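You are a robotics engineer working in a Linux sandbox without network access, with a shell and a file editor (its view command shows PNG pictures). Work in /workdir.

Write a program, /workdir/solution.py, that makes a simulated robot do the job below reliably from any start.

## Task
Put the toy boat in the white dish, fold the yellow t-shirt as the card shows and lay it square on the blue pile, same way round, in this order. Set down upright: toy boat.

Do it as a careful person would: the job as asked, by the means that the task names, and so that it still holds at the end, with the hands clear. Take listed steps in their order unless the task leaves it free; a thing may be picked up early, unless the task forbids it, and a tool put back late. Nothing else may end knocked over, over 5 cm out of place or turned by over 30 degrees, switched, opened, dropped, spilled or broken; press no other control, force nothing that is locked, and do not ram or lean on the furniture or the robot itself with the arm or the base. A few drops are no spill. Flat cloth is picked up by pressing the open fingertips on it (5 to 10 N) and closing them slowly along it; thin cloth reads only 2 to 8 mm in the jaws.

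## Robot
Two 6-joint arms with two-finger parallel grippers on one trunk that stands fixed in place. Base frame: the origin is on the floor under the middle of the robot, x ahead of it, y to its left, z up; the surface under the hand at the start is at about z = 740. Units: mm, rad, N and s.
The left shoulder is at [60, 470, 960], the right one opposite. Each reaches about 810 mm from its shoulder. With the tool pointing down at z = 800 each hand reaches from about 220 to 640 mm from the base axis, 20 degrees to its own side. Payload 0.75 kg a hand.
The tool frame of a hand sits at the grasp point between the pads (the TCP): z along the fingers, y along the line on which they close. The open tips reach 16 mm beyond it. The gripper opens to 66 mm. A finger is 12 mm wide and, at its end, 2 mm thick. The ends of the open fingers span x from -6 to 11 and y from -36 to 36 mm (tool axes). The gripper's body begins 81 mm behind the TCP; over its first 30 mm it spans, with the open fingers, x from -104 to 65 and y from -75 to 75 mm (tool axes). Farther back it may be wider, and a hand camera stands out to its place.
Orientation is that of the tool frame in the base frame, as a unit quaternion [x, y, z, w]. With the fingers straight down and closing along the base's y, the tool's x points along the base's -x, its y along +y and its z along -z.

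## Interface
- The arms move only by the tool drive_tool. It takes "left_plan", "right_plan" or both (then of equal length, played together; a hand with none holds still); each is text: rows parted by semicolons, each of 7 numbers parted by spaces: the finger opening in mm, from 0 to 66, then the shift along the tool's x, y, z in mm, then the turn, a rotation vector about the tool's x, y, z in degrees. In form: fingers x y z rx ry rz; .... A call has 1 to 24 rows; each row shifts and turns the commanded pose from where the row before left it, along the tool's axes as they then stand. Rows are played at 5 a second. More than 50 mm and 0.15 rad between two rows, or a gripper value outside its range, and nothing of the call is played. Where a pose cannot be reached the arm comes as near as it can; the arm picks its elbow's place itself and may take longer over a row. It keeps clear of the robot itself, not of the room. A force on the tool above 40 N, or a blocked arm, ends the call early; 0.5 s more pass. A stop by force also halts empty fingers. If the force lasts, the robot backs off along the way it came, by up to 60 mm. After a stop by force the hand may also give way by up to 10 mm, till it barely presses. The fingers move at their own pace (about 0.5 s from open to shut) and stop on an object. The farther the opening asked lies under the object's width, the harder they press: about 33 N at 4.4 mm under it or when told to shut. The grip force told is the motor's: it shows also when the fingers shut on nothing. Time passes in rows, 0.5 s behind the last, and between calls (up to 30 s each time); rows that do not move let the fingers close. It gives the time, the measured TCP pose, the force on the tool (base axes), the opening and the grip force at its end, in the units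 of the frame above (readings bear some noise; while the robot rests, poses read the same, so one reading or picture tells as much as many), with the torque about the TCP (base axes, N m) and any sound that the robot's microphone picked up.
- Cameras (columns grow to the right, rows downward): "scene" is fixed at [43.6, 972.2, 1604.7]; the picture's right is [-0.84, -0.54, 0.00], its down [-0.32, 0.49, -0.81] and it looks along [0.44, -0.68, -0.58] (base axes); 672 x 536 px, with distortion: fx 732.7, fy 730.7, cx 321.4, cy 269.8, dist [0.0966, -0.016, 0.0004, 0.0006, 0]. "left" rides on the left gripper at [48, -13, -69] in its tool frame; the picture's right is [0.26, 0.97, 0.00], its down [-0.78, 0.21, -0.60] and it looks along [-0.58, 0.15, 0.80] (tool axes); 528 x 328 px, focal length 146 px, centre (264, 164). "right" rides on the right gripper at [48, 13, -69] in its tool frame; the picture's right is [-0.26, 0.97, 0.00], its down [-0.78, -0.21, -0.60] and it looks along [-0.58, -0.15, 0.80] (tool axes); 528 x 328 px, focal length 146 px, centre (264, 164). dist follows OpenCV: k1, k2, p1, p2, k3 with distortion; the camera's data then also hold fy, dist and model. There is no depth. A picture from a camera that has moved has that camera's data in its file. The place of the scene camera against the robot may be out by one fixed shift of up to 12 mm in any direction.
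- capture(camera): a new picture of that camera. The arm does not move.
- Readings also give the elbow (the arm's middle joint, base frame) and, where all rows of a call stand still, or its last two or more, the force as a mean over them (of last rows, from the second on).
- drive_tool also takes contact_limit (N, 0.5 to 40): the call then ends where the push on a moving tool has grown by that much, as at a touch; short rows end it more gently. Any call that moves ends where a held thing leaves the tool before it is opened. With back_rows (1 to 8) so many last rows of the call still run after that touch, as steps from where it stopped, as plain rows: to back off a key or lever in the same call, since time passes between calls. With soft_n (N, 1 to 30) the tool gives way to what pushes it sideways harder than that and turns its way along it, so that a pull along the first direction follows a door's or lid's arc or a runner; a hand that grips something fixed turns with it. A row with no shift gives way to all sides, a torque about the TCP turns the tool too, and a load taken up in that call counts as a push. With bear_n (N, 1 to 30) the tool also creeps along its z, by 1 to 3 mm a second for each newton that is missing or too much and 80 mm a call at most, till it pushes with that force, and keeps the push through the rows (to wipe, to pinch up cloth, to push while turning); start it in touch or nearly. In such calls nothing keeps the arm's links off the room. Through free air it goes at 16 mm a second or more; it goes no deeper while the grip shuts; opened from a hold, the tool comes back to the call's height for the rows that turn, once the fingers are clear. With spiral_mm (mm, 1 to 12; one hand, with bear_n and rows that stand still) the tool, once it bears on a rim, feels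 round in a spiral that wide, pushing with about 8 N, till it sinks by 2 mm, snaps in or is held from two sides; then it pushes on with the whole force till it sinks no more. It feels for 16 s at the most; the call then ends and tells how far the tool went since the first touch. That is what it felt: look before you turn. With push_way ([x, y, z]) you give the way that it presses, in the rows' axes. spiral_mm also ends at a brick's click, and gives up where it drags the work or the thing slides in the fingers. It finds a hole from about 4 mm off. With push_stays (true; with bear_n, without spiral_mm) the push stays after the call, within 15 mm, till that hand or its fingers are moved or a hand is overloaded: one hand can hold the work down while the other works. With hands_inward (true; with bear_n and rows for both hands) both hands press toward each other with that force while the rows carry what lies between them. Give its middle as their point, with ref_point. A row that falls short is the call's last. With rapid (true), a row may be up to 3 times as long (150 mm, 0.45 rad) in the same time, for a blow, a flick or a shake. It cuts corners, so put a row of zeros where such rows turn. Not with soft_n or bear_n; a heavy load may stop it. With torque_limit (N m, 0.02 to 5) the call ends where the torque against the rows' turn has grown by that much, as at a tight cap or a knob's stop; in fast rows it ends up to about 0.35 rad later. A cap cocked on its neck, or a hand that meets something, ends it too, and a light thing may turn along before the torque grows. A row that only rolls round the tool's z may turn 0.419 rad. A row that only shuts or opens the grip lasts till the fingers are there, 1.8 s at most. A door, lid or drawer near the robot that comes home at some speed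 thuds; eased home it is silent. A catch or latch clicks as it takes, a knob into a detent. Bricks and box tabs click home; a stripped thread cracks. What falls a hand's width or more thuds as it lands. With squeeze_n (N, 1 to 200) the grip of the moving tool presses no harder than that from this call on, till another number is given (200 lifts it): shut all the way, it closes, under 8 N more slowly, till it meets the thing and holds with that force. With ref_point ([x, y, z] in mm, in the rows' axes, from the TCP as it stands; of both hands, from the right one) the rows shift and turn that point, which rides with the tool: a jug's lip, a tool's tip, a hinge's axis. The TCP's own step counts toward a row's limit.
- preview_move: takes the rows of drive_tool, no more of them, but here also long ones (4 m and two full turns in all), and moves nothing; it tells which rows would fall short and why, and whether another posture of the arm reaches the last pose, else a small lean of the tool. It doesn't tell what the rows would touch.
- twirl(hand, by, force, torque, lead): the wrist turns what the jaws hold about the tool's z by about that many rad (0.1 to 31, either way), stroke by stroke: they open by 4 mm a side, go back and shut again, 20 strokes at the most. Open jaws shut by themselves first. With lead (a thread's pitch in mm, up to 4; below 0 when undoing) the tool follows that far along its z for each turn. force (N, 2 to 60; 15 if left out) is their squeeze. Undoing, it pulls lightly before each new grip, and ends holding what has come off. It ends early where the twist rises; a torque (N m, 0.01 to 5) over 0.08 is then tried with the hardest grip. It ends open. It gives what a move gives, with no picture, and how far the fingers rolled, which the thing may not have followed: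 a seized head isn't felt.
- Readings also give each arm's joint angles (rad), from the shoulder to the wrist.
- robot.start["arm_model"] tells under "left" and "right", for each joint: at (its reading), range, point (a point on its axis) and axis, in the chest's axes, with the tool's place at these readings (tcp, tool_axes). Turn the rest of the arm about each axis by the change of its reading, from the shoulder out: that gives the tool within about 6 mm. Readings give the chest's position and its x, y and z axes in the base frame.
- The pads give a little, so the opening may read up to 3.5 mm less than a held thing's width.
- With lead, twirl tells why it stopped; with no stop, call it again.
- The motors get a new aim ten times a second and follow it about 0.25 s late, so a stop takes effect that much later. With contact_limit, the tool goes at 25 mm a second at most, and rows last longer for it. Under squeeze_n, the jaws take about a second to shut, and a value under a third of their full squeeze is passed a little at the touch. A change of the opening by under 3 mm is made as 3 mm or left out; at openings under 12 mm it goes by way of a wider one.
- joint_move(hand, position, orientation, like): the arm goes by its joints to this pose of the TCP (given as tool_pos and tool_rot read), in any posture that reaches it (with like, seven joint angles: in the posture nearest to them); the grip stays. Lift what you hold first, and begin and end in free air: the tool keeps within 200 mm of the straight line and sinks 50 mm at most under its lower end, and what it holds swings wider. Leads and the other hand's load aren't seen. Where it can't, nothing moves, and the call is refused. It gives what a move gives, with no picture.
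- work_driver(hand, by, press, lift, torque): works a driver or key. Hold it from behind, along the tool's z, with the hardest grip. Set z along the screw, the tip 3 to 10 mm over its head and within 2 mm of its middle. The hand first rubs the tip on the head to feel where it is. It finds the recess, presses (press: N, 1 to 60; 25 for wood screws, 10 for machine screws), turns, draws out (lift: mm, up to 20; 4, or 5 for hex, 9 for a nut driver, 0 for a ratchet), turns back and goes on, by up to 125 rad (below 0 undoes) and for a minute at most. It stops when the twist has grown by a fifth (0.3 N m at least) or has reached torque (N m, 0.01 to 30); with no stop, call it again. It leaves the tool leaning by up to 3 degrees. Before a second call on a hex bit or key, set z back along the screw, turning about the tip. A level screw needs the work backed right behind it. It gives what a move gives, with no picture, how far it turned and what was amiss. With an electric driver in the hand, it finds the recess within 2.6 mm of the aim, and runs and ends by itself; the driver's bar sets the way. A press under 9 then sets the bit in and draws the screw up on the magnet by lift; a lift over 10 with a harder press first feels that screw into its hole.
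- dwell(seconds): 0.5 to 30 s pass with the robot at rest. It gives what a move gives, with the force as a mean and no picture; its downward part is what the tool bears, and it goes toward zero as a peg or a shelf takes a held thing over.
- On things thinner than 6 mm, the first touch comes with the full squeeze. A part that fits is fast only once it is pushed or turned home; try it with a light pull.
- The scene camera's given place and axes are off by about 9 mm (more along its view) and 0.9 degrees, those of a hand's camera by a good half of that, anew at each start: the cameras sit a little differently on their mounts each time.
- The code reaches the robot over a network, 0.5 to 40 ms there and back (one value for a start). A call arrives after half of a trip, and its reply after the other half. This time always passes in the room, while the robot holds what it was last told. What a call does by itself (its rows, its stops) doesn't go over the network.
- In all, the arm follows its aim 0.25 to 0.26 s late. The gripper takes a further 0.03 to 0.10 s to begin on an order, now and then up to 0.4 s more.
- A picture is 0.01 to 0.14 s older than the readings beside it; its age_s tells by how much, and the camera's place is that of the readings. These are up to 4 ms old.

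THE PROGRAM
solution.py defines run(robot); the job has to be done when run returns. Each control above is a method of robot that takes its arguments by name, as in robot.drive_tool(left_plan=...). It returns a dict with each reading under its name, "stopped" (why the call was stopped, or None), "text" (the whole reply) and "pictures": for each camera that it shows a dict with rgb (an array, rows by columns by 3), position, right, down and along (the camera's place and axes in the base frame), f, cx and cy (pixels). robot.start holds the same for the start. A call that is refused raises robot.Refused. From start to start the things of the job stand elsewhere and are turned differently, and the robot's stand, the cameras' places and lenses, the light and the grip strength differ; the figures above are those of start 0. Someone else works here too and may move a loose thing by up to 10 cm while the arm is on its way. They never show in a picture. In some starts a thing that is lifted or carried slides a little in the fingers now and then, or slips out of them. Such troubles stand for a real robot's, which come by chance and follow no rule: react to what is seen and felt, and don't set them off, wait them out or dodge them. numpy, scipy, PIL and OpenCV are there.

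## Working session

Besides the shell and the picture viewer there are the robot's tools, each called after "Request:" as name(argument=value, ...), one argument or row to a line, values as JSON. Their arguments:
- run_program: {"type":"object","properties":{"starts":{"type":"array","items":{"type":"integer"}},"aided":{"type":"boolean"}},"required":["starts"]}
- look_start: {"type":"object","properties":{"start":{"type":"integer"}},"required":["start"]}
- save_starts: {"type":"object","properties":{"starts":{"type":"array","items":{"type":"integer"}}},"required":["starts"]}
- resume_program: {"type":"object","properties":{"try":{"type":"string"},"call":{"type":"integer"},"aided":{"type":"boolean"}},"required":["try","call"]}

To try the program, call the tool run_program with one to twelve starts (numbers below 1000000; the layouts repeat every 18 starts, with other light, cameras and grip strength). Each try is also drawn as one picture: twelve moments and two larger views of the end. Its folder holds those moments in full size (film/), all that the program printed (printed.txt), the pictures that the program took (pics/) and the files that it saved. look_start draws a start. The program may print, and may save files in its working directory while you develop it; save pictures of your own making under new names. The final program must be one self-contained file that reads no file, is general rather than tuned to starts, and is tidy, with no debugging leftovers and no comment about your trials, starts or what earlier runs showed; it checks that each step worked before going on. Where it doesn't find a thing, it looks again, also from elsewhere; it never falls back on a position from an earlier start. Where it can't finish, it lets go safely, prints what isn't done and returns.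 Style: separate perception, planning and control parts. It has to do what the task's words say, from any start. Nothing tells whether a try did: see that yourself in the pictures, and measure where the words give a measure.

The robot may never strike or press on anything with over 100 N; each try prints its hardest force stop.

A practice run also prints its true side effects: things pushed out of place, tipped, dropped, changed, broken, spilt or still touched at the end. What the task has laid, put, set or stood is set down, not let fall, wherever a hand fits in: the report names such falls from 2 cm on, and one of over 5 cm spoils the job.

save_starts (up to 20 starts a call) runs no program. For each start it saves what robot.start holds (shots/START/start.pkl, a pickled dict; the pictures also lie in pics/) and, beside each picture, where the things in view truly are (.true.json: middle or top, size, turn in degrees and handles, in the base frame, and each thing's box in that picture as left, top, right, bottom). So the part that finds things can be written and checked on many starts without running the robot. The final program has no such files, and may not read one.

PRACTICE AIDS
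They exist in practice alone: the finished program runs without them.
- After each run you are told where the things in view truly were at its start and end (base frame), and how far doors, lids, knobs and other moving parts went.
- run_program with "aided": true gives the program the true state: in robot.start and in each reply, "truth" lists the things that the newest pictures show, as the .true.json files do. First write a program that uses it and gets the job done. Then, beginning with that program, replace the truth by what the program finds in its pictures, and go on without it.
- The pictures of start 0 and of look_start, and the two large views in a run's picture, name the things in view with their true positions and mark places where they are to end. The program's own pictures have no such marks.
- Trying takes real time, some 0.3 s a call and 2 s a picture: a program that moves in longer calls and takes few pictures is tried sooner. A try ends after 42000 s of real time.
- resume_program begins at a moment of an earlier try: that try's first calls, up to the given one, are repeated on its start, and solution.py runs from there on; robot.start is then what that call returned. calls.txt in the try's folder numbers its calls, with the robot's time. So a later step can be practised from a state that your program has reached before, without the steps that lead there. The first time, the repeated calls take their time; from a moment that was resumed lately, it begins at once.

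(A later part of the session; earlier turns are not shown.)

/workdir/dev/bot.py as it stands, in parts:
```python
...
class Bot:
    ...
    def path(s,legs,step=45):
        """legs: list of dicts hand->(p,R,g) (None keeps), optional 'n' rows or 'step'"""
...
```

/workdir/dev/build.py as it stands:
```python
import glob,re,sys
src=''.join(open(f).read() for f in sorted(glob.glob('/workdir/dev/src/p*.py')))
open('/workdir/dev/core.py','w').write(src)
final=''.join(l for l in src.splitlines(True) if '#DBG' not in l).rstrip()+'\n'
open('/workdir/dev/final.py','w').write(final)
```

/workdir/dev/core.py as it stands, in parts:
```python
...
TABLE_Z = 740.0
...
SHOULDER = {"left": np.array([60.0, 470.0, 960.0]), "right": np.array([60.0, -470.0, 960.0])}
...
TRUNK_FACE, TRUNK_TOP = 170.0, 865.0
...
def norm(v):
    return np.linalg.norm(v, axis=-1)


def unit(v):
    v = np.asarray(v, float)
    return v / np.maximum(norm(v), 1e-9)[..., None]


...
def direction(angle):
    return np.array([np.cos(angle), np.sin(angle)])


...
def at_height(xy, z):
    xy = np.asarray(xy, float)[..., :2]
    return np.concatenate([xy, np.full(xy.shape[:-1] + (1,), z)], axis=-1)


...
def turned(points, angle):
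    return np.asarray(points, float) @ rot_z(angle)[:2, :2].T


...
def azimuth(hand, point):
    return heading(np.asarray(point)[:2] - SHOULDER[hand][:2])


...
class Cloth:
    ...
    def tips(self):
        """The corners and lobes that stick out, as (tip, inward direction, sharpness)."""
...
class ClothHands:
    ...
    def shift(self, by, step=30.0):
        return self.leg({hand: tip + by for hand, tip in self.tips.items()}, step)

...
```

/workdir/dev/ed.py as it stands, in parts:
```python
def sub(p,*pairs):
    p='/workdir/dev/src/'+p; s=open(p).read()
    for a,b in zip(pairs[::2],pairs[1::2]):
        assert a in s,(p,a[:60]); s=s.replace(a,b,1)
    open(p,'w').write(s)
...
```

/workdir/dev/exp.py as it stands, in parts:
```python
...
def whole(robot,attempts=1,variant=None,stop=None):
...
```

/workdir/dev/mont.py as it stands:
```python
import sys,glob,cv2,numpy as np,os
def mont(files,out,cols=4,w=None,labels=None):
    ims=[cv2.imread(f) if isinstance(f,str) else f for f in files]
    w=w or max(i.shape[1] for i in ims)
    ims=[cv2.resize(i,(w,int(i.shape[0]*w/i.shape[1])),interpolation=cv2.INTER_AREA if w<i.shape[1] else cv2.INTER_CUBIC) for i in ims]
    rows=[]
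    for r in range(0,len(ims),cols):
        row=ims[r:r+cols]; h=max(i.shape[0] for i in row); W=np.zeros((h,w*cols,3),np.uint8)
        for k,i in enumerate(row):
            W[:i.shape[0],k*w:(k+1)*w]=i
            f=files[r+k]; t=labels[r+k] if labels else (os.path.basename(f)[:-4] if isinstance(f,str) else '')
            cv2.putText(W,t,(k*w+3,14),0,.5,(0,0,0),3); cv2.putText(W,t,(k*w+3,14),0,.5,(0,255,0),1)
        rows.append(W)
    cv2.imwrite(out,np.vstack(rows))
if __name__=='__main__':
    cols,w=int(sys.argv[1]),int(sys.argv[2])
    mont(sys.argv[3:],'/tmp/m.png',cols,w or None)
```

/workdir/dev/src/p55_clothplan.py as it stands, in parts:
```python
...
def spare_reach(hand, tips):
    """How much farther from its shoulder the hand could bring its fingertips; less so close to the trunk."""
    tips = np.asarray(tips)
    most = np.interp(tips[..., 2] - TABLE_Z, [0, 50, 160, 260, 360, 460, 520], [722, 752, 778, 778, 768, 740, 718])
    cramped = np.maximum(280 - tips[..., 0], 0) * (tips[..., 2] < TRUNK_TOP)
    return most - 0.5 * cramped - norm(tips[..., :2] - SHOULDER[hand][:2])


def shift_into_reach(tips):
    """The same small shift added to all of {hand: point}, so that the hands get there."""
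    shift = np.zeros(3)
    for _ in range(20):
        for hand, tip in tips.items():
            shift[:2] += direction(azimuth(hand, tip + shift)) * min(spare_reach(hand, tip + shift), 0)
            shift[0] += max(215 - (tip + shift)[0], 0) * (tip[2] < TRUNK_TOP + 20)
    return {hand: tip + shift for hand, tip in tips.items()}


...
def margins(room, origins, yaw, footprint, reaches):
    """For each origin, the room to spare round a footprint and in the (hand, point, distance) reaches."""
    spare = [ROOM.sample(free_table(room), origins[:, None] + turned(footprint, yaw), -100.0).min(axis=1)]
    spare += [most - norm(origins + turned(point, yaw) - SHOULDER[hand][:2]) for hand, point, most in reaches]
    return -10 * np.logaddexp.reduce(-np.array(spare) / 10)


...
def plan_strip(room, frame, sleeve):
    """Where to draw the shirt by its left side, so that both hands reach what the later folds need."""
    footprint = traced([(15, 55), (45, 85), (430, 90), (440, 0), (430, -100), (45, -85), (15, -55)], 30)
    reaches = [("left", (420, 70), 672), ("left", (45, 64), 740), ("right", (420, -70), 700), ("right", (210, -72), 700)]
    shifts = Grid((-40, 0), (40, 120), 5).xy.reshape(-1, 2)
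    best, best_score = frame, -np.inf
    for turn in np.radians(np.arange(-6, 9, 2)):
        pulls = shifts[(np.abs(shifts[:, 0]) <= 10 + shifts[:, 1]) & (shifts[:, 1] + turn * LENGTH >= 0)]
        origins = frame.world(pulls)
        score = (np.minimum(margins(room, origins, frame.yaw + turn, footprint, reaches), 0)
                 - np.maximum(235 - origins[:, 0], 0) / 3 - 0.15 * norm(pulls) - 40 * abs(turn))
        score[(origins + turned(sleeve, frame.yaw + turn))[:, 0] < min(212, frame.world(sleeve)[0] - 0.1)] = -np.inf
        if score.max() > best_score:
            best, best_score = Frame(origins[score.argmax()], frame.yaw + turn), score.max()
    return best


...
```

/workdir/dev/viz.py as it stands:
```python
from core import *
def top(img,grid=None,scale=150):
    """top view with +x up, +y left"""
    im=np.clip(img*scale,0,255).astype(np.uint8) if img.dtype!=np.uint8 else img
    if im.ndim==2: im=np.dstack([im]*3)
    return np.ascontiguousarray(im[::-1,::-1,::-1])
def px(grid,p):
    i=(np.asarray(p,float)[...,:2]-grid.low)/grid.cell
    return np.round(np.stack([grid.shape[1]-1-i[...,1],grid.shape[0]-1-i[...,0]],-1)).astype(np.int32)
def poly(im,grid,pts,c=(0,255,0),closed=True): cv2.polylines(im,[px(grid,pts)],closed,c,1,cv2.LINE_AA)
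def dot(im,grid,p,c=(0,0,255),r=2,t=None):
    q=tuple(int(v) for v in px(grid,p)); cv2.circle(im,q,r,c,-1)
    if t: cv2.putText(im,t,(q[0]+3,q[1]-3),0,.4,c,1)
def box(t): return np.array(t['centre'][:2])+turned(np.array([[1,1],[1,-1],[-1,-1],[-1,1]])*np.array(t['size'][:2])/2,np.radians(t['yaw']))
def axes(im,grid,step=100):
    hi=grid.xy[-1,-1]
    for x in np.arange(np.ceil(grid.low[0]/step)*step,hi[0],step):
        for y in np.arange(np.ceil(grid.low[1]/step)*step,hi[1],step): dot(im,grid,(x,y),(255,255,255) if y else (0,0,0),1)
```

```bash
cd /workdir/dev; cat > /tmp/e.py <<'E'
from ed import *
sub('src/p55_clothplan.py','''    most = np.interp(tips[..., 2] - TABLE_Z, [0, 50, 160, 260, 360, 460, 520], [722, 752, 778, 778, 768, 740, 718])
    cramped = np.maximum(280 - tips[..., 0], 0) * (tips[..., 2] < TRUNK_TOP)
    return most - 0.5 * cramped - norm(tips[..., :2] - SHOULDER[hand][:2])''','''    height = tips[..., 2] - TABLE_Z
    most = np.interp(height, [0, 50, 160, 260, 360, 460, 520], [722, 752, 778, 778, 768, 740, 718])
    cramped = np.maximum(270 - 0.3 * height - tips[..., 0], 0) * (tips[..., 2] < TRUNK_TOP)
    return most - 1.7 * cramped - norm(tips[..., :2] - SHOULDER[hand][:2])''',
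'''            shift[:2] += direction(azimuth(hand, tip + shift)) * min(spare_reach(hand, tip + shift), 0)
''','''            spare = spare_reach(hand, tip + shift)
            shift[:2] -= 0.5 * min(spare, 0) * unit(spare_reach(hand, tip + shift + np.eye(2, 3)) - spare)
''',
'''("left", (420, 70), 672), ("left", (45, 64), 740), ''','''("left", (420, 70), 672), ''',
'''        score = (np.minimum(margins(room, origins, frame.yaw + turn, footprint, reaches), 0)
''','''        hem_down = spare_reach("left", at_height(origins + turned((40, 66), frame.yaw + turn), TABLE_Z + 44))
        score = (np.minimum(margins(room, origins, frame.yaw + turn, footprint, reaches), 0) + np.minimum(hem_down, 0) / 2
''')
E
cat ed.py; cp /tmp/e.py e_.py; python3 e_.py; python3 build.py; python3 t14.py 0; python3 t14.py 1
```

```text
def sub(p,*pairs):
    p='/workdir/dev/src/'+p; s=open(p).read()
    for a,b in zip(pairs[::2],pairs[1::2]):
        assert a in s,(p,a[:60]); s=s.replace(a,b,1)
    open(p,'w').write(s)
def between(p,a,b,new):
    p='/workdir/dev/src/'+p; s=open(p).read(); i=s.index(a); j=s.index(b,i) if b else len(s)
    open(p,'w').write(s[:i]+new+s[j:])
0 [ 236.3 -262. ] 32 t 214 held 73 near 19 2.7  off 62
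1 [ 232.2 -264.5] 32 t 199 held 76 near 14 4.3  off 0
2 [ 236.4 -287.7] 34 t 197 held 75 near 14 4.3  off 0
3 [ 218.9 -321.3] 27 t 106 held 36 near 13 2.5 <module> hem carry move _interpolate _feasibleOutOfReach("a move would leave the arms' reach")ay([0. , 0. , 3.4]), -55, 24) ('right', 3.0, 0, array([ 615.5, -119.8,  740. ]), array([ 0. , -0. ,  3.4]), 80, 41) 
UNREACHABLE {'left': (array([ 218.2, -217.1,  784. ]), array([ 0.2, -0.3, -0.9]))}

4 [ 200.6 -337.7] 36 t 104 held 34 near 21 2.0 <module> hem carry move _interpolate _feasibleOutOfReach("a move would leave the arms' reach")array([-0. , -0. ,  3.4]), -54, 24) ('right', 3.0, 0, array([ 580.1, -154.4,  740. ]), array([0. , 0. , 3.4]), 96, 34) 
UNREACHABLE {'left': (array([ 215., -220.,  784.]), array([ 0.2, -0.3, -0.9]))}

5 [ 238.  -262.8] 32 t 216 held 75 near 15 2.9  off 42
6 [ 249.9 -302.1] 37 t 196 held 73 near 15 2.6  off 0
7 [ 235.5 -250.3] 33 t 217 held 75 near 15 3.0  off 90
8 [ 234.4 -252.6] 31 t 218 held 73 near 19 2.8  off 142
9 [ 236.8 -269.5] 33 t 215 held 74 near 16 2.8  off 42
10 [ 234.  -259.4] 31 t 214 held 72 near 14 3.1  off 50
11 [ 220.4 -297.6] 37 t 104 held 35 near 14 2.9 <module> hem carry move _interpolate _feasibleOutOfReach("a move would leave the arms' reach")array([-0. ,  0. ,  3.4]), -68, 24) ('right', 3.0, 0, array([ 604., -103.,  740.]), array([0. , 0. , 3.4]), 82, 38) 
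UNREACHABLE {'left': (array([ 215. , -211.5,  784. ]), array([ 0.2, -0.4, -0.9]))}

12 [ 220.3 -261.8] 30 t 197 held 73 near 17 2.5  off 0
13 [ 232.9 -265. ] 32 t 198 held 75 near 15 2.8  off 0
14 [ 239.4 -294. ] 36 t 195 held 72 near 17 2.8  off 0
15 [ 236.4 -257.4] 31 t 217 held 76 near 15 2.7  off 54
16 [ 229.  -276.3] 34 t 213 held 74 near 16 2.8  off 26
17 [ 236.3 -262.6] 33 t 216 held 74 near 16 2.5  off 70
0 [ 231.9 -252.2] 30 t 214 held 72 near 19 4.2  off 62
1 [ 240.4 -261.8] 33 t 197 held 75 near 14 4.1  off 0
2 [ 240.1 -281.5] 34 t 196 held 74 near 15 4.0  off 0
3 [ 220.6 -280.5] 32 t 198 held 75 near 18 4.2  off 0
4 [ 204.6 -332.3] 36 t 102 held 33 near 18 2.9 <module> hem carry move _interpolate _feasibleOutOfReach("a move would leave the arms' reach")ay([0. , 0. , 3.4]), -24, 41) ('right', 3.0, 0, array([ 583.9, -147. ,  740. ]), array([ 0. , -0. ,  3.4]), 96, 28) 
UNREACHABLE {'left': (array([ 215. , -225.7,  784. ]), array([ 0.6, -0.3, -0.8]))}

5 [ 243.2 -257.7] 33 t 215 held 75 near 15 4.4  off 42
6 [ 240.5 -294.9] 36 t 196 held 73 near 12 4.1  off 0
7 [ 238.8 -261.7] 33 t 218 held 75 near 15 4.4  off 90
8 [ 231.5 -256.1] 31 t 218 held 74 near 14 4.4  off 138
9 [ 237.8 -272. ] 33 t 215 held 73 near 15 4.1  off 42
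10 [ 235.5 -251.2] 31 t 214 held 73 near 19 4.4  off 50
11 [ 240.  -288.2] 35 t 217 held 77 near 12 4.5  off 42
12 [ 231.7 -268.7] 32 t 197 held 74 near 7 4.4  off 0
13 [ 239.5 -275. ] 34 t 197 held 74 near 11 4.1  off 0
14 [ 236.2 -285.7] 36 t 196 held 74 near 11 2.7  off 0
15 [ 235.9 -253.6] 32 t 217 held 76 near 14 2.8  off 58
16 [ 236.  -284.3] 34 t 214 held 74 near 11 2.7  off 26
17 [ 241.1 -269. ] 33 t 216 held 74 near 14 2.9  off 66Traceback (most recent call last):
  File "/workdir/dev/e_.py", line 2, in <module>
    sub('src/p55_clothplan.py','''    most = np.interp(tips[..., 2] - TABLE_Z, [0, 50, 160, 260, 360, 460, 520], [722, 752, 778, 778, 768, 740, 718])
    ~~~^^^^^^^^^^^^^^^^^^^^^^^^^^^^^^^^^^^^^^^^^^^^^^^^^^^^^^^^^^^^^^^^^^^^^^^^^^^^^^^^^^^^^^^^^^^^^^^^^^^^^^^^^^^^^^^^^^^^^^^^^^^^^^^^^^^^^^^^^^^^^^
        cramped = np.maximum(280 - tips[..., 0], 0) * (tips[..., 2] < TRUNK_TOP)
        ^^^^^^^^^^^^^^^^^^^^^^^^^^^^^^^^^^^^^^^^^^^^^^^^^^^^^^^^^^^^^^^^^^^^^^^^
    ...<11 lines>...
            score = (np.minimum(margins(room, origins, frame.yaw + turn, footprint, reaches), 0) + np.minimum(hem_down, 0) / 2
            ^^^^^^^^^^^^^^^^^^^^^^^^^^^^^^^^^^^^^^^^^^^^^^^^^^^^^^^^^^^^^^^^^^^^^^^^^^^^^^^^^^^^^^^^^^^^^^^^^^^^^^^^^^^^^^^^^^
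    ''')
    ^^^^
  File "/workdir/dev/ed.py", line 2, in sub
    p='/workdir/dev/src/'+p; s=open(p).read()
                               ~~~~^^^
FileNotFoundError: [Errno 2] No such file or directory: '/workdir/dev/src/src/p55_clothplan.py'
```

```bash
cd /workdir/dev; sed -i "s#'src/p55#'p55#" e_.py; python3 e_.py && python3 build.py && (python3 t14.py 0 >/tmp/a0 & python3 t14.py 1 > /tmp/a1; wait; cut -c1-200 /tmp/a0 /tmp/a1)
```

```text
0 [ 236.3 -262. ] 32 t 214 held 73 near 19 4.3  off 62
1 [ 232.2 -264.5] 32 t 199 held 76 near 14 4.5  off 0
2 [ 236.4 -287.7] 34 t 197 held 74 near 14 4.1  off 0
3 [ 234.1 -285.3] 33 t 199 held 74 near 16 4.3  off 0
4 [ 197.6 -265.6] 36 t 197 held 74 near 15 4.8  off 0
5 [ 238.  -262.8] 32 t 216 held 75 near 15 4.4  off 42
6 [ 249.9 -302.1] 37 t 196 held 73 near 16 4.2  off 0
7 [ 235.5 -250.3] 33 t 217 held 75 near 15 4.8  off 90
8 [ 234.4 -252.6] 31 t 218 held 73 near 19 4.5  off 142
9 [ 236.8 -269.5] 33 t 215 held 74 near 16 4.3  off 42
10 [ 234.  -259.4] 31 t 214 held 72 near 14 4.2  off 50
11 [ 230.4 -277.6] 37 t 216 held 75 near 13 4.6  off 42
12 [ 220.3 -261.8] 30 t 197 held 73 near 17 4.0  off 0
13 [ 232.9 -265. ] 32 t 198 held 75 near 15 4.3  off 0
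14 [ 239.4 -294. ] 36 t 194 held 72 near 15 3.1  off 0
15 [ 236.4 -257.4] 31 t 217 held 76 near 15 2.7  off 54
16 [ 229.  -276.3] 34 t 213 held 74 near 16 3.4  off 26
17 [ 236.3 -262.6] 33 t 216 held 74 near 16 3.4  off 70
0 [ 231.9 -252.2] 30 t 214 held 72 near 19 4.3  off 62
1 [ 240.4 -261.8] 33 t 197 held 75 near 14 2.7  off 0
2 [ 240.1 -281.5] 34 t 196 held 74 near 15 2.6  off 0
3 [ 220.3 -269.4] 30 t 197 held 74 near 19 2.8  off 0
4 [ 201.6 -260.2] 36 t 195 held 72 near 16 2.8  off 0
5 [ 243.2 -257.7] 33 t 215 held 75 near 15 2.7  off 42
6 [ 240.5 -294.9] 36 t 196 held 73 near 15 2.6  off 0
7 [ 238.8 -261.7] 33 t 218 held 75 near 15 3.5  off 90
8 [ 231.5 -256.1] 31 t 218 held 74 near 14 2.9  off 138
9 [ 237.8 -272. ] 33 t 215 held 73 near 15 2.8  off 42
10 [ 235.5 -251.2] 31 t 214 held 73 near 19 3.0  off 50
11 [ 240.  -288.2] 35 t 217 held 77 near 12 2.9  off 42
12 [ 231.7 -268.7] 32 t 197 held 74 near 7 2.9  off 0
13 [ 239.5 -275. ] 34 t 197 held 74 near 11 2.6  off 0
14 [ 236.2 -285.7] 36 t 196 held 74 near 11 3.5  off 0
15 [ 235.9 -253.6] 32 t 217 held 76 near 14 4.9  off 54
16 [ 236.  -284.3] 34 t 214 held 74 near 11 2.9  off 26
17 [ 241.1 -269. ] 33 t 216 held 74 near 14 2.7  off 66
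```

```bash
cd /workdir; cat > solution.py <<'E'
import sys; sys.path.insert(0,'/workdir/dev')
from exp import *
def run(robot):
    core.ROUNDS=7; whole(robot,1)
E
```

```text
(no output)
```

Request:
run_program(
  starts=[12,13,14,15,16,17,18,19,20,21,22,23],
  aided=true,
)

```text
start 12: the program ran to its end; ended at 341 s after 272 calls; force stops 0; side effects: none; picture: runs/029_start12/film.png
truly, at the start (base frame, mm): toy boat middle [600.0, -210.0, 757.0], turned -110.0 degrees; white dish top [579.0, 171.0, 745.0], turned -88.0 degrees; yellow t-shirt middle [318.0, -35.0, 768.0], its own corners (two of the hem, then the upper outer ends) [[260.0, -4.0, 742.0], [270.0, -96.0, 742.0], [294.0, -129.0, 741.0], [292.0, 55.0, 741.0]], the middle of its top edge [411.0, -76.0, 742.0], 21% lying open; folded blue t-shirt middle [313.0, 236.0, 771.0], turned -85.0 degrees; folded blue t-shirt middle [315.0, 230.0, 750.0], turned -87.0 degrees; white dish middle [579.0, 171.0, 751.0], turned -88.0 degrees
truly, at the end (base frame, mm): toy boat middle [581.0, 170.0, 762.0], turned 151.0 degrees; white dish top [579.0, 171.0, 745.0], turned -88.0 degrees; yellow t-shirt middle [306.0, 246.0, 796.0], its own corners (two of the hem, then the upper outer ends) [[382.0, 299.0, 783.0], [333.0, 143.0, 776.0], [381.0, 195.0, 789.0], [341.0, 249.0, 788.0]], the middle of its top edge [412.0, 330.0, 764.0], 29% lying open; folded blue t-shirt middle [313.0, 236.0, 771.0], turned -85.0 degrees; folded blue t-shirt middle [315.0, 230.0, 750.0], turned -87.0 degrees; white dish middle [579.0, 171.0, 751.0], turned -88.0 degrees

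start 13: the program ran to its end; ended at 288 s after 242 calls; force stops 0; side effects: none; picture: runs/029_start13/film.png
truly, at the start (base frame, mm): toy boat middle [490.0, -223.0, 757.0], turned -3.0 degrees; white dish top [626.0, 190.0, 745.0], turned -91.0 degrees; yellow t-shirt middle [359.0, 9.0, 768.0], its own corners (two of the hem, then the upper outer ends) [[294.0, 4.0, 742.0], [351.0, -68.0, 742.0], [389.0, -83.0, 741.0], [289.0, 71.0, 741.0]], the middle of its top edge [460.0, 25.0, 742.0], 20% lying open; folded blue t-shirt middle [347.0, 278.0, 771.0], turned -97.0 degrees; folded blue t-shirt middle [345.0, 264.0, 750.0], turned -100.0 degrees; white dish middle [626.0, 190.0, 751.0], turned -91.0 degrees
truly, at the end (base frame, mm): toy boat middle [633.0, 188.0, 762.0], turned -26.0 degrees; white dish top [626.0, 190.0, 745.0], turned -91.0 degrees; yellow t-shirt middle [305.0, 276.0, 800.0], its own corners (two of the hem, then the upper outer ends) [[415.0, 290.0, 791.0], [364.0, 234.0, 791.0], [283.0, 225.0, 799.0], [358.0, 252.0, 811.0]], the middle of its top edge [415.0, 258.0, 784.0], 24% lying open; folded blue t-shirt middle [347.0, 278.0, 771.0], turned -97.0 degrees; folded blue t-shirt middle [345.0, 264.0, 750.0], turned -100.0 degrees; white dish middle [626.0, 190.0, 751.0], turned -91.0 degrees

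start 14: the program ran to its end; ended at 121 s after 119 calls; force stops 0; side effects: none; picture: runs/029_start14/film.png
truly, at the start (base frame, mm): toy boat middle [501.0, -267.0, 757.0], turned -68.0 degrees; white dish top [614.0, 88.0, 745.0], turned -115.0 degrees; yellow t-shirt middle [378.0, -110.0, 768.0], its own corners (two of the hem, then the upper outer ends) [[317.0, -84.0, 742.0], [335.0, -175.0, 742.0], [362.0, -205.0, 741.0], [344.0, -23.0, 741.0]], the middle of its top edge [474.0, -142.0, 742.0], 20% lying open; folded blue t-shirt middle [392.0, 160.0, 771.0], turned -91.0 degrees; folded blue t-shirt middle [391.0, 150.0, 750.0], turned -93.0 degrees
truly, at the end (base frame, mm): toy boat middle [615.0, 89.0, 762.0], turned -35.0 degrees; white dish top [614.0, 88.0, 745.0], turned -115.0 degrees; yellow t-shirt middle [378.0, -110.0, 768.0], its own corners (two of the hem, then the upper outer ends) [[317.0, -84.0, 742.0], [335.0, -175.0, 742.0], [362.0, -205.0, 741.0], [344.0, -23.0, 741.0]], the middle of its top edge [474.0, -142.0, 742.0], 20% lying open; folded blue t-shirt middle [392.0, 160.0, 771.0], turned -91.0 degrees; folded blue t-shirt middle [391.0, 150.0, 750.0], turned -93.0 degrees

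start 15: the program ran to its end; ended at 305 s after 251 calls; force stops 0; side effects: none; picture: runs/029_start15/film.png
truly, at the start (base frame, mm): toy boat middle [367.0, -94.0, 757.0], turned -129.0 degrees; white dish top [612.0, 208.0, 745.0], turned -81.0 degrees; yellow t-shirt middle [364.0, 86.0, 768.0], its own corners (two of the hem, then the upper outer ends) [[310.0, 124.0, 742.0], [308.0, 32.0, 742.0], [328.0, -4.0, 741.0], [350.0, 178.0, 741.0]], the middle of its top edge [451.0, 34.0, 742.0], 20% lying open; folded blue t-shirt middle [357.0, 343.0, 771.0], turned -103.0 degrees; folded blue t-shirt middle [353.0, 333.0, 750.0], turned -106.0 degrees; white dish middle [612.0, 208.0, 751.0], turned -81.0 degrees
truly, at the end (base frame, mm): toy boat middle [611.0, 207.0, 762.0], turned -25.0 degrees; white dish top [611.0, 208.0, 745.0], turned -81.0 degrees; yellow t-shirt middle [339.0, 354.0, 798.0], its own corners (two of the hem, then the upper outer ends) [[441.0, 367.0, 788.0], [398.0, 285.0, 796.0], [370.0, 288.0, 800.0], [396.0, 347.0, 801.0]], the middle of its top edge [447.0, 369.0, 786.0], 25% lying open; folded blue t-shirt middle [357.0, 345.0, 771.0], turned -102.0 degrees; folded blue t-shirt middle [356.0, 337.0, 750.0], turned -102.0 degrees; white dish middle [611.0, 208.0, 751.0], turned -81.0 degrees

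start 16: the program ran to its end; ended at 339 s after 273 calls; force stops 0; side effects: none; picture: runs/029_start16/film.png
truly, at the start (base frame, mm): toy boat middle [470.0, -204.0, 757.0], turned 123.0 degrees; white dish top [562.0, 176.0, 745.0], turned -74.0 degrees; yellow t-shirt middle [422.0, 36.0, 768.0], its own corners (two of the hem, then the upper outer ends) [[369.0, 74.0, 742.0], [366.0, -17.0, 742.0], [386.0, -53.0, 741.0], [409.0, 129.0, 741.0]], the middle of its top edge [509.0, -17.0, 742.0], 21% lying open; folded blue t-shirt middle [345.0, 276.0, 771.0], turned -83.0 degrees; folded blue t-shirt middle [347.0, 271.0, 750.0], turned -86.0 degrees; white dish middle [562.0, 176.0, 751.0], turned -74.0 degrees; folding card middle [761.0, 145.0, 872.0], turned -94.0 degrees
truly, at the end (base frame, mm): toy boat middle [564.0, 175.0, 762.0], turned -48.0 degrees; white dish top [562.0, 176.0, 745.0], turned -74.0 degrees; yellow t-shirt middle [331.0, 264.0, 799.0], its own corners (two of the hem, then the upper outer ends) [[427.0, 309.0, 785.0], [407.0, 179.0, 791.0], [355.0, 223.0, 793.0], [380.0, 299.0, 809.0]], the middle of its top edge [429.0, 282.0, 787.0], 23% lying open; folded blue t-shirt middle [343.0, 261.0, 771.0], turned -86.0 degrees; folded blue t-shirt middle [347.0, 262.0, 750.0], turned -87.0 degrees; white dish middle [562.0, 176.0, 751.0], turned -74.0 degrees

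start 17: the program ran to its end; ended at 359 s after 293 calls; force stops 0; side effects: none; picture: runs/029_start17/film.png
truly, at the start (base frame, mm): toy boat middle [469.0, -184.0, 757.0], turned -18.0 degrees; white dish top [590.0, 237.0, 745.0], turned -61.0 degrees; yellow t-shirt middle [440.0, 32.0, 768.0], its own corners (two of the hem, then the upper outer ends) [[375.0, 28.0, 742.0], [430.0, -45.0, 742.0], [468.0, -61.0, 741.0], [372.0, 95.0, 741.0]], the middle of its top edge [541.0, 45.0, 742.0], 21% lying open; folded blue t-shirt middle [352.0, 302.0, 771.0], turned -82.0 degrees; folded blue t-shirt middle [354.0, 299.0, 750.0], turned -85.0 degrees
truly, at the end (base frame, mm): toy boat middle [592.0, 237.0, 762.0], turned -23.0 degrees; white dish top [590.0, 237.0, 745.0], turned -61.0 degrees; yellow t-shirt middle [322.0, 312.0, 792.0], its own corners (two of the hem, then the upper outer ends) [[427.0, 375.0, 789.0], [416.0, 206.0, 742.0], [335.0, 241.0, 786.0], [381.0, 332.0, 794.0]], the middle of its top edge [422.0, 348.0, 798.0], 30% lying open; folded blue t-shirt middle [341.0, 306.0, 771.0], turned -83.0 degrees; folded blue t-shirt middle [346.0, 310.0, 750.0], turned -80.0 degrees; white dish middle [590.0, 237.0, 751.0], turned -61.0 degrees

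start 18: the program ran to its end; ended at 294 s after 254 calls; force stops 0; side effects: none; picture: runs/029_start18/film.png
truly, at the start (base frame, mm): toy boat middle [544.0, -12.0, 757.0], turned -153.0 degrees; white dish top [562.0, 216.0, 745.0], turned -91.0 degrees; yellow t-shirt middle [347.0, -11.0, 768.0], its own corners (two of the hem, then the upper outer ends) [[291.0, 22.0, 742.0], [296.0, -70.0, 742.0], [319.0, -104.0, 741.0], [326.0, 79.0, 741.0]], the middle of its top edge [439.0, -57.0, 742.0], 21% lying open; folded blue t-shirt middle [356.0, 272.0, 771.0], turned -77.0 degrees; folded blue t-shirt middle [358.0, 270.0, 750.0], turned -80.0 degrees; white dish middle [562.0, 216.0, 751.0], turned -91.0 degrees
truly, at the end (base frame, mm): toy boat middle [561.0, 215.0, 762.0], turned 152.0 degrees; white dish top [562.0, 216.0, 745.0], turned -91.0 degrees; yellow t-shirt middle [324.0, 278.0, 795.0], its own corners (two of the hem, then the upper outer ends) [[400.0, 350.0, 792.0], [432.0, 212.0, 791.0], [336.0, 226.0, 796.0], [376.0, 283.0, 789.0]], the middle of its top edge [418.0, 308.0, 785.0], 28% lying open; folded blue t-shirt middle [348.0, 277.0, 771.0], turned -76.0 degrees; folded blue t-shirt middle [351.0, 279.0, 750.0], turned -76.0 degrees; white dish middle [562.0, 216.0, 751.0], turned -91.0 degrees

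start 19: the program ran to its end; ended at 280 s after 239 calls; force stops 0; side effects: none; picture: runs/029_start19/film.png
truly, at the start (base frame, mm): toy boat middle [510.0, -177.0, 757.0], turned 29.0 degrees; white dish top [571.0, 226.0, 745.0], turned -113.0 degrees; yellow t-shirt middle [418.0, -13.0, 768.0], its own corners (two of the hem, then the upper outer ends) [[352.0, -5.0, 742.0], [395.0, -87.0, 742.0], [429.0, -109.0, 741.0], [361.0, 61.0, 741.0]], the middle of its top edge [519.0, -17.0, 742.0], 20% lying open; folded blue t-shirt middle [344.0, 288.0, 771.0], turned -94.0 degrees; folded blue t-shirt middle [342.0, 276.0, 750.0], turned -96.0 degrees; white dish middle [571.0, 226.0, 751.0], turned -113.0 degrees
truly, at the end (base frame, mm): toy boat middle [573.0, 226.0, 762.0], turned -27.0 degrees; white dish top [571.0, 226.0, 745.0], turned -113.0 degrees; yellow t-shirt middle [318.0, 281.0, 798.0], its own corners (two of the hem, then the upper outer ends) [[423.0, 315.0, 787.0], [384.0, 198.0, 786.0], [328.0, 219.0, 800.0], [378.0, 293.0, 789.0]], the middle of its top edge [427.0, 283.0, 787.0], 26% lying open; folded blue t-shirt middle [344.0, 288.0, 771.0], turned -94.0 degrees; folded blue t-shirt middle [342.0, 276.0, 750.0], turned -96.0 degrees; white dish middle [571.0, 226.0, 751.0], turned -113.0 degrees

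start 20: the program ran to its end; ended at 244 s after 209 calls; force stops 0; side effects: none; picture: runs/029_start20/film.png
truly, at the start (base frame, mm): toy boat middle [470.0, -258.0, 757.0], turned 90.0 degrees; white dish top [627.0, 130.0, 745.0], turned -109.0 degrees; yellow t-shirt middle [367.0, -85.0, 768.0], its own corners (two of the hem, then the upper outer ends) [[309.0, -54.0, 742.0], [319.0, -146.0, 742.0], [343.0, -179.0, 741.0], [341.0, 5.0, 741.0]], the middle of its top edge [461.0, -125.0, 742.0], 20% lying open; folded blue t-shirt middle [360.0, 198.0, 771.0], turned -80.0 degrees; folded blue t-shirt middle [362.0, 196.0, 750.0], turned -82.0 degrees
truly, at the end (base frame, mm): toy boat middle [635.0, 129.0, 762.0], turned -31.0 degrees; white dish top [627.0, 130.0, 745.0], turned -109.0 degrees; yellow t-shirt middle [446.0, -158.0, 749.0], its own corners (two of the hem, then the upper outer ends) [[613.0, -60.0, 753.0], [656.0, -123.0, 742.0], [400.0, -227.0, 759.0], [326.0, -218.0, 766.0]], the middle of its top edge [273.0, -247.0, 742.0], 52% lying open; folded blue t-shirt middle [360.0, 198.0, 771.0], turned -80.0 degrees; folded blue t-shirt middle [362.0, 196.0, 750.0], turned -82.0 degrees

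start 21: the program ran to its end; ended at 282 s after 257 calls; force stops 0; side effects: none; picture: runs/029_start21/film.png
truly, at the start (base frame, mm): toy boat middle [537.0, -186.0, 757.0], turned 161.0 degrees; white dish top [529.0, 100.0, 745.0], turned -86.0 degrees; yellow t-shirt middle [341.0, -30.0, 768.0], its own corners (two of the hem, then the upper outer ends) [[278.0, -13.0, 742.0], [308.0, -100.0, 742.0], [338.0, -127.0, 741.0], [296.0, 52.0, 741.0]], the middle of its top edge [441.0, -49.0, 742.0], 20% lying open; folded blue t-shirt middle [320.0, 261.0, 771.0], turned -92.0 degrees; folded blue t-shirt middle [318.0, 251.0, 750.0], turned -94.0 degrees; white dish middle [529.0, 100.0, 751.0], turned -86.0 degrees
truly, at the end (base frame, mm): toy boat middle [534.0, 145.0, 762.0], turned 131.0 degrees; white dish top [531.0, 149.0, 745.0], turned -97.0 degrees; yellow t-shirt middle [441.0, -156.0, 748.0], its own corners (two of the hem, then the upper outer ends) [[620.0, -17.0, 760.0], [606.0, -62.0, 752.0], [367.0, -191.0, 747.0], [327.0, -208.0, 757.0]], the middle of its top edge [259.0, -236.0, 742.0], 51% lying open; folded blue t-shirt middle [320.0, 261.0, 771.0], turned -92.0 degrees; folded blue t-shirt middle [318.0, 251.0, 750.0], turned -94.0 degrees; white dish middle [531.0, 149.0, 751.0], turned -97.0 degrees

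start 22: the program ran to its end; ended at 266 s after 220 calls; force stops 0; side effects: none; picture: runs/029_start22/film.png
truly, at the start (base frame, mm): toy boat middle [478.0, -294.0, 757.0], turned 48.0 degrees; white dish top [644.0, -90.0, 745.0], turned -106.0 degrees; yellow t-shirt middle [288.0, -103.0, 768.0], its own corners (two of the hem, then the upper outer ends) [[265.0, -41.0, 742.0], [211.0, -115.0, 742.0], [207.0, -156.0, 741.0], [329.0, -19.0, 741.0]], the middle of its top edge [329.0, -196.0, 742.0], 21% lying open; folded blue t-shirt middle [547.0, 131.0, 771.0], turned -133.0 degrees; folded blue t-shirt middle [540.0, 125.0, 750.0], turned -136.0 degrees; white dish middle [644.0, -90.0, 751.0], turned -106.0 degrees; folding card middle [712.0, -322.0, 872.0], turned -131.0 degrees
truly, at the end (base frame, mm): toy boat middle [649.0, -85.0, 762.0], turned 33.0 degrees; white dish top [644.0, -89.0, 745.0], turned -106.0 degrees; yellow t-shirt middle [310.0, -216.0, 747.0], its own corners (two of the hem, then the upper outer ends) [[405.0, -245.0, 754.0], [284.0, -473.0, 751.0], [485.0, -290.0, 741.0], [227.0, 4.0, 753.0]], the middle of its top edge [371.0, -63.0, 742.0], 57% lying open; folded blue t-shirt middle [547.0, 131.0, 771.0], turned -133.0 degrees; folded blue t-shirt middle [540.0, 125.0, 750.0], turned -136.0 degrees; folding card middle [712.0, -322.0, 872.0], turned -131.0 degrees

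start 23: the program ran to its end; ended at 324 s after 270 calls; force stops 0; side effects: none; picture: runs/029_start23/film.png
truly, at the start (base frame, mm): toy boat middle [421.0, -201.0, 757.0], turned -129.0 degrees; white dish top [651.0, 177.0, 745.0], turned -124.0 degrees; yellow t-shirt middle [362.0, -39.0, 768.0], its own corners (two of the hem, then the upper outer ends) [[301.0, -14.0, 742.0], [320.0, -104.0, 742.0], [347.0, -134.0, 741.0], [327.0, 48.0, 741.0]], the middle of its top edge [458.0, -70.0, 742.0], 20% lying open; folded blue t-shirt middle [342.0, 315.0, 771.0], turned -92.0 degrees; folded blue t-shirt middle [341.0, 304.0, 750.0], turned -95.0 degrees
truly, at the end (base frame, mm): toy boat middle [656.0, 175.0, 762.0], turned 154.0 degrees; white dish top [651.0, 177.0, 745.0], turned -124.0 degrees; yellow t-shirt middle [300.0, 323.0, 798.0], its own corners (two of the hem, then the upper outer ends) [[390.0, 379.0, 789.0], [360.0, 255.0, 789.0], [304.0, 271.0, 796.0], [359.0, 311.0, 804.0]], the middle of its top edge [420.0, 327.0, 783.0], 28% lying open; folded blue t-shirt middle [341.0, 318.0, 771.0], turned -90.0 degrees; folded blue t-shirt middle [342.0, 316.0, 750.0], turned -91.0 degrees
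```

```bash
cd /workdir; cat dev/o.sh; for s in 12 13 14 15 16 17 18 19 20 21 22 23; do echo "== $s"; grep -E "again|Not done|Done|Error|TEXT|UNREACH|MEET|FIRM|trim|package|on pile|  size|hem fit" runs/029_start$s/printed.txt | cut -c1-230; done
```

```text
#!/bin/bash
for d in "$@"; do echo "== $d"; sed 's/array//g; s/np.float64//g; s/[()]//g; s/  */ /g' /workdir/runs/$d/out.txt | cut -c1-${W:-230} | grep -v "${X:-^boat\|^grip\|^down}"; done
== 12
== 13
== 14
== 15
== 16
== 17
== 18
== 19
== 20
== 21
== 22
== 23
```

```bash
cd /workdir; python3 dev/mm.py 4 400 0 'runs/029_start*/m_st.png' 2>&1 || cat dev/mm.py
```

```text
Traceback (most recent call last):
  File "/workdir/dev/mm.py", line 10, in <module>
    mont(ims,'/tmp/m.png',cols,w,fs)
    ~~~~^^^^^^^^^^^^^^^^^^^^^^^^^^^^
  File "/workdir/dev/mont.py", line 14, in mont
    cv2.imwrite(out,np.vstack(rows))
                    ~~~~~~~~~^^^^^^
ValueError: need at least one array to concatenate
import sys,cv2,glob,os
sys.path.insert(0,'/workdir/dev')
from mont import mont
cols,w,x0=int(sys.argv[1]),int(sys.argv[2]),int(sys.argv[3]); fs=[];ims=[]
for a in sys.argv[4:]:
    for f in sorted(glob.glob('/workdir/runs/'+a),key=lambda f:(os.path.dirname(f),os.path.getmtime(f))):
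        im=cv2.imread(f); n=os.path.basename(f)
        im=im[:,x0:] if n.startswith('m_') else im[100:480,250:672] if n.startswith('v_') else im
        ims.append(im); fs.append(f.split('runs/')[1].replace('start','s').replace('.png',''))
mont(ims,'/tmp/m.png',cols,w,fs)
```

```bash
cd /workdir; for s in 12 13 14 15 16 17 18 19 20 21 22 23; do echo "== $s"; grep -E "again|Not done|Done|Error|TEXT|UNREACH|MEET|FIRM|trim|package|on pile|  size|hem fit" runs/029_start$s/out.txt | sed 's/array//g; s/np.float64//g; s/[()]//g; s/  */ /g'| cut -c1-200; done;  python3 dev/mm.py 4 400 0 '029_start*/m_st.png'
```

```text
== 12
hem fit - None print 556.0
hem fit S Framecentre=[ 48.3, -249. ], yaw=0.3301185599089347 print 4.0
trim 25.581990448125083 [400. 92.5]
 shut 7.8 'left', 2.5, 12.2, [558.5, 25.1, 740. ], [ 3.7, -14.7, 6.8], -36, 41 FIRM
package Boxcentre=[ 333.3, -164.4], yaw=0.3831236744623737, size=[203.9, 204.1] -3.4 [[193.5, 67.2], [198.1, -85.5]]
[218 t=281.5 r=4467] 12package [[308.0, -142.0, 796.0], [287.0, -250.0, 778.0], [378.0, -221.0, 756.0], [319.0, -182.0, 760.0]] [251.0, -203.0, 742.0] 801.0
on pile Boxcentre=[320.3, 241.7], yaw=0.20419054896567856, size=[221.6, 202.5] Boxcentre=[307.4, 233.8], yaw=0.08555262724512032, size=[220.3, 179.9] off [13.5 6.7] 6.8 26.3
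 size [-4.6 16.6] out 8.362011598985603 emblem 100 [-74.2 23.8] crease 0.20338587
Not done: the t-shirt is not folded neatly on the pile its front is not on top, in the middle; it doesn't lie square on the pile.
== 13
hem fit - None print 364.0
hem fit S Framecentre=[ 50.8, -171.2], yaw=0.2531886592835697 print 0.0
package Boxcentre=[ 346.1, -185.4], yaw=0.45204856588061365, size=[203.6, 188.5] -3.0 [[199.5, 58.9], [194.6, -78.5]]
[199 t=241.9 r=3783] 11package [[252.0, -232.0, 745.0], [286.0, -226.0, 765.0], [391.0, -227.0, 754.0], [335.0, -218.0, 754.0]] [260.0, -228.0, 742.0] 801.0
on pile Boxcentre=[321.6, 278.9], yaw=-0.12489441734973669, size=[198.2, 185.5] Boxcentre=[346.2, 280.2], yaw=-0.12711810316124517, size=[218.5, 179.9] off [-24.2 -4.4] 0.1 24.4
 size [-26.3 -0.4] out 5.401051017585715 emblem 227 [-83.9 9.3] crease 0.05448049
Not done: the t-shirt is not folded neatly on the pile it is not the size of the others; it doesn't lie square on the pile.
== 14
Not done: the toy boat is not in the dish and the t-shirt is not folded neatly on the pile the dish can't be found.
== 15
hem fit - None print 452.0
hem fit F Framecentre=[ 27.9, -119.5], yaw=0.1296780091522972 print 0.0
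trim 68.88742883599328 [ 355. -138.]
package Boxcentre=[ 342.4, -193.9], yaw=0.2468463059484502, size=[209.4, 192.9] -20.5 [[192.2, 37.5], [ 161.3, -102.7]]
[194 t=237.3 r=3907] 12package [[248.0, -238.0, 742.0], [357.0, -263.0, 811.0], [367.0, -272.0, 755.0], [317.0, -211.0, 755.0]] [259.0, -228.0, 742.0] 815.0
on pile Boxcentre=[340.1, 314.1], yaw=-0.18482587304731768, size=[204.1, 191.7] Boxcentre=[344.1, 306.9], yaw=-0.26757978286187484, size=[216.4, 178.3] off [-5.8 5.9] 4.7 14.7
 size [-18.4 7.4] out 5.544974354963827 emblem 208 [-91.8 8. ] crease 0.06452682
Done.
== 16
hem fit - None print 416.0
TEXT 0]] / stopped in row 1 right hand: the held thing left the tool; the commanded pose is now the measured one
Looking at the shirt again: the cloth slipped or the move was cut short
hem fit - None print 776.0
hem fit S Framecentre=[ -9., -231.], yaw=0.3995154939993746 print 0.0
package Boxcentre=[ 346.6, -234.4], yaw=0.5402437003805713, size=[198. , 186.9] -4.7 [[189.6, 49.2], [180.9, -84.9]]
[221 t=281.0 r=4728] 12package [[285.0, -253.0, 779.0], [374.0, -317.0, 791.0], [368.0, -271.0, 758.0], [326.0, -218.0, 750.0]] [268.0, -263.0, 742.0] 798.0
on pile Boxcentre=[336.5, 263. ], yaw=0.07599643626202987, size=[184.6, 188.2] Boxcentre=[338.5, 261. ], yaw=0.07015675238321023, size=[217.4, 177.9] off [-1.8 2.1] 0.3 2.7
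 size [-38.7 4.4] out 1.4185998310097574 emblem 226 [-85.2 12.2] crease 0.063457154
Not done: the t-shirt is not folded neatly on the pile it is not the size of the others.
== 17
hem fit - None print 536.0
hem fit S Framecentre=[ 52.2, -230.6], yaw=0.32175055439664213 print 4.0
trim 40.450258913898836 [ 325. -111.]
trim 43.3341649674734 [ 370. -111.7]
trim 27.877216252745185 [ 250. -102.1]
package Boxcentre=[ 356.3, -220.5], yaw=0.5116939252329948, size=[220.9, 216.8] -6.2 [[182.3, 55. ], [ 180.5, -114.7]]
[236 t=292.8 r=4600] 14package [[256.0, -271.0, 742.0], [401.0, -265.0, 777.0], [395.0, -257.0, 758.0], [332.0, -226.0, 757.0]] [276.0, -248.0, 742.0] 811.0
on pile Boxcentre=[350.6, 257.8], yaw=0.0905071937254909, size=[194.4, 237.8] Boxcentre=[353.6, 267.5], yaw=0.10803918577615883, size=[216.6, 178.1] off [-4. -9.2] -1.0 11.0
 size [-28.2 53.7] out 5.110679552078537 emblem 104 [-91.3 19.5] crease 0.07699274
Not done: the t-shirt is not folded neatly on the pile it is not the size of the others.
== 18
hem fit - None print 208.0
hem fit F Framecentre=[ 77.2, -204.9], yaw=0.2992315160285404 print 0.0
package Boxcentre=[ 335.4, -180.1], yaw=0.4098787094149629, size=[222. , 200.1] -5.9 [[191.7, 64.4], [196.2, -89.9]]
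[197 t=227.2 r=3668] 11package [[227.0, -215.0, 743.0], [333.0, -253.0, 800.0], [382.0, -222.0, 751.0], [327.0, -201.0, 754.0]] [264.0, -230.0, 742.0] 803.0
on pile Boxcentre=[342. , 234.1], yaw=0.2612442520201483, size=[196.7, 215.5] Boxcentre=[356.6, 232.3], yaw=0.20337550648794958, size=[217.1, 177.9] off [-13.9 4.7] 3.3 20.3
 size [-26.4 31.5] out 2.566844077785234 emblem 187 [-89.1 9.7] crease 0.05499324
Not done: the t-shirt is not folded neatly on the pile it is not the size of the others; it doesn't lie square on the pile.
== 19
hem fit - None print 444.0
hem fit S Framecentre=[ 54.2, -158.1], yaw=0.2172080265334433 print 0.0
package Boxcentre=[ 348.2, -208.5], yaw=0.6069598356944448, size=[214.4, 189.6] -0.7 [[194. , 65.8], [197.8, -77. ]]
[196 t=232.6 r=3840] 11package [[246.0, -255.0, 742.0], [356.0, -302.0, 792.0], [384.0, -273.0, 755.0], [321.0, -228.0, 753.0]] [281.0, -262.0, 742.0] 804.0
on pile Boxcentre=[325.9, 283.1], yaw=-0.05864189821498196, size=[198.1, 192.3] Boxcentre=[336.2, 289.7], yaw=-0.06415542286196121, size=[219. , 180.5] off [-9.9 -7.2] 0.3 10.4
 size [-26.9 5.7] out 3.0470929060976886 emblem 229 [-89.6 9.5] crease 0.07147281
Not done: the t-shirt is not folded neatly on the pile it is not the size of the others.
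== 20
hem fit - None print 536.0
hem fit S Framecentre=[ 118.1, -327.8], yaw=0.5337081916392616 print 0.0
trim 34.83898467525333 [400. 101.8]
 shut 3.2 'left', 2.9, 21.1, [574.1, 15.2, 740. ], [11.6, -1.1, 8.2], -49, 31 FIRM
UNREACHABLE {'left': [600.3, -47.3, 759. ], [ 0.6, -0.5, -0.6]}
Not done: the t-shirt is not folded neatly on the pile a move would leave the arms' reach.
== 21
hem fit - None print 492.0
hem fit F Framecentre=[ -24. , -105.6], yaw=-0.12533492319725328 print 60.0
Not done: the t-shirt is not folded neatly on the pile the cloth is out of reach.
== 22
hem fit - None print 380.0
hem fit S Framecentre=[ 104.3, -379.8], yaw=0.5391054405801565 print 0.0
hem fit - None print 0.0
hem fit - None print 0.0
hem fit - None print 0.0
hem fit S Framecentre=[98.5, 28.1], yaw=-1.0024375615557064 print 0.0
Looking at the shirt again: the cloth is out of reach
hem fit - None print 0.0
Not done: the t-shirt is not folded neatly on the pile the shirt would not lie flat.
== 23
hem fit - None print 392.0
hem fit F Framecentre=[ 35.3, -115.6], yaw=0.09410340901874643 print 0.0
trim 23.821870064595103 [295. -95.8]
package Boxcentre=[ 348.5, -167.5], yaw=0.3560937447944205, size=[217.5, 206.6] -9.6 [[203.3, 57.4], [ 195.4, -106.3]]
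[213 t=257.0 r=4111] 12package [[260.0, -183.0, 744.0], [307.0, -230.0, 762.0], [383.0, -209.0, 761.0], [316.0, -190.0, 746.0]] [261.0, -210.0, 742.0] 792.0
on pile Boxcentre=[309.9, 292.6], yaw=0.050506343499971296, size=[218.4, 200.4] Boxcentre=[336.2, 285. ], yaw=-0.06581937333312216, size=[216. , 176.9] off [-26.8 5.9] 6.7 39.2
 size [-3.7 17.5] out 6.478568538710661 emblem 196 [-68.7 19.8] crease 0.05881639
Not done: the t-shirt is not folded neatly on the pile it doesn't lie square on the pile.
```

View /tmp/m.png

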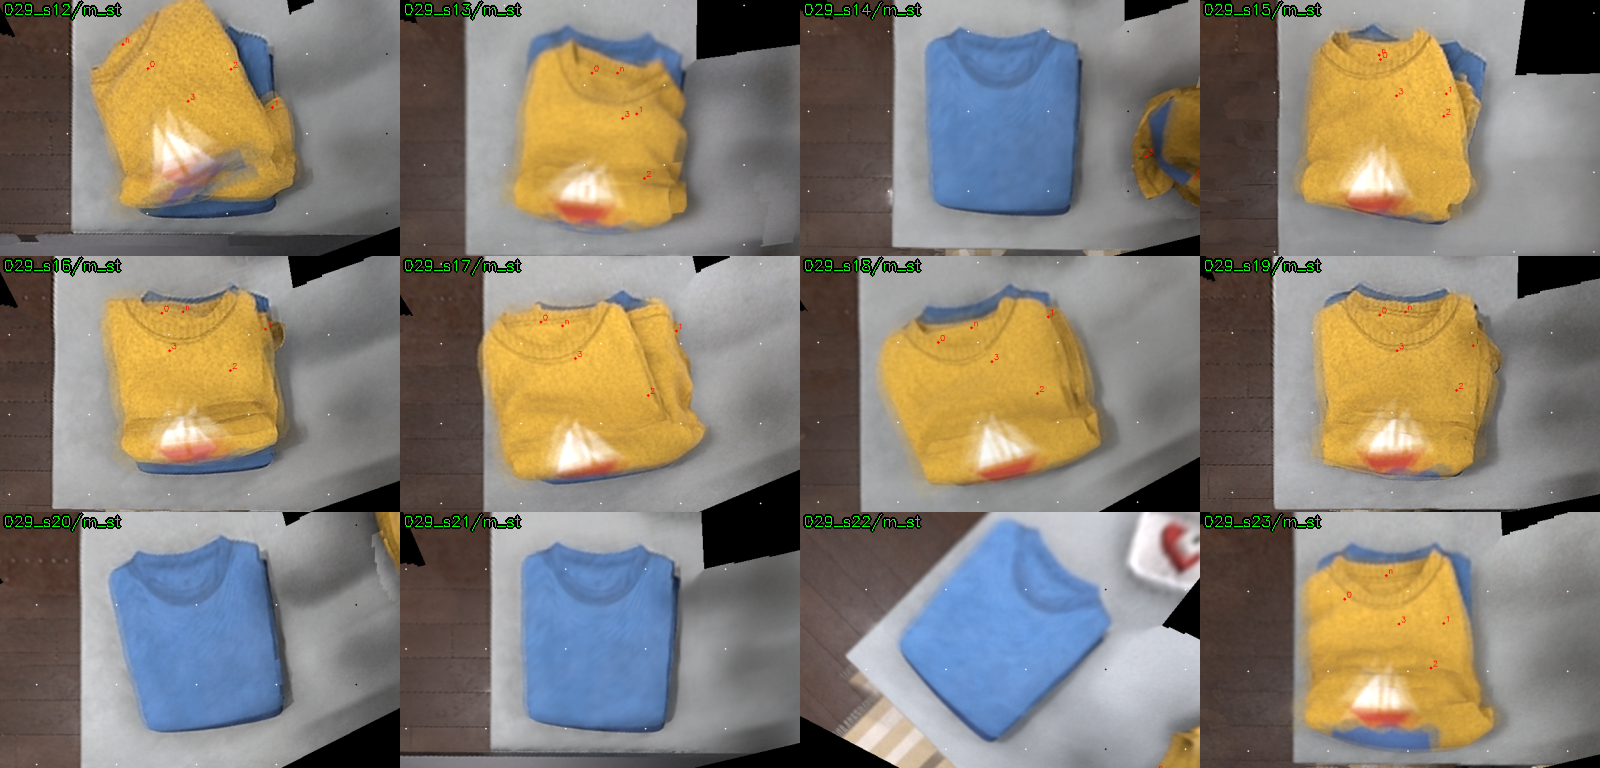

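```bash
cd /workdir; cat dev/fr.py; python3 dev/fr.py 029_start12 029_start15 029_start18 029_start21
```

```text
"""rectified fold stages: python3 dev/fr.py RUN…  -> /tmp/m.png ; rows = runs"""
import sys; sys.path.insert(0,'/workdir/dev')
from exp import *
import glob,re
rows=[]
for run in sys.argv[1:]:
    txt=open(f'/workdir/runs/{run}/out.txt').read().splitlines(); fr=None; ims=[]
    for l in txt:
        m=re.match(r'frame \[\s*(\S+)\s+(\S+?)\s*\] (\S+)',l)
        if m: fr=Frame(V(float(m[1]),float(m[2])),np.radians(float(m[3])))
        m=re.match(r'\[.*?\] (\d\d(fold|package)) ',l)
        if m and fr is not None:
            S,t,room=load(f'{run}/s_{m[1]}'); G=Grid((-30,-235),(460,235),1.6)
            class W: xy=fr.world(G.xy); shape=G.shape
            im=top(mosaic(S,W,750 if m[2]=='fold' else 756)[0],scale=170)
            for u in range(0,451,25):
                for v in (-91,0,91): dot(im,G,V(u,v),(0,120,0),1)
            if t:
                for i,p in enumerate(t['own_corners']): dot(im,G,fr.local(p),t=str(i))
            cv2.putText(im,run[4:]+' '+m[1],(3,12),0,0.4,(0,0,255)); ims.append(im)
    rows.append(ims)
n=max(map(len,rows)); z=np.zeros_like([r for r in rows if r][0][0])
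cv2.imwrite('/tmp/m.png',np.vstack([np.hstack(r+[z]*(n-len(r))) for r in rows]))
```

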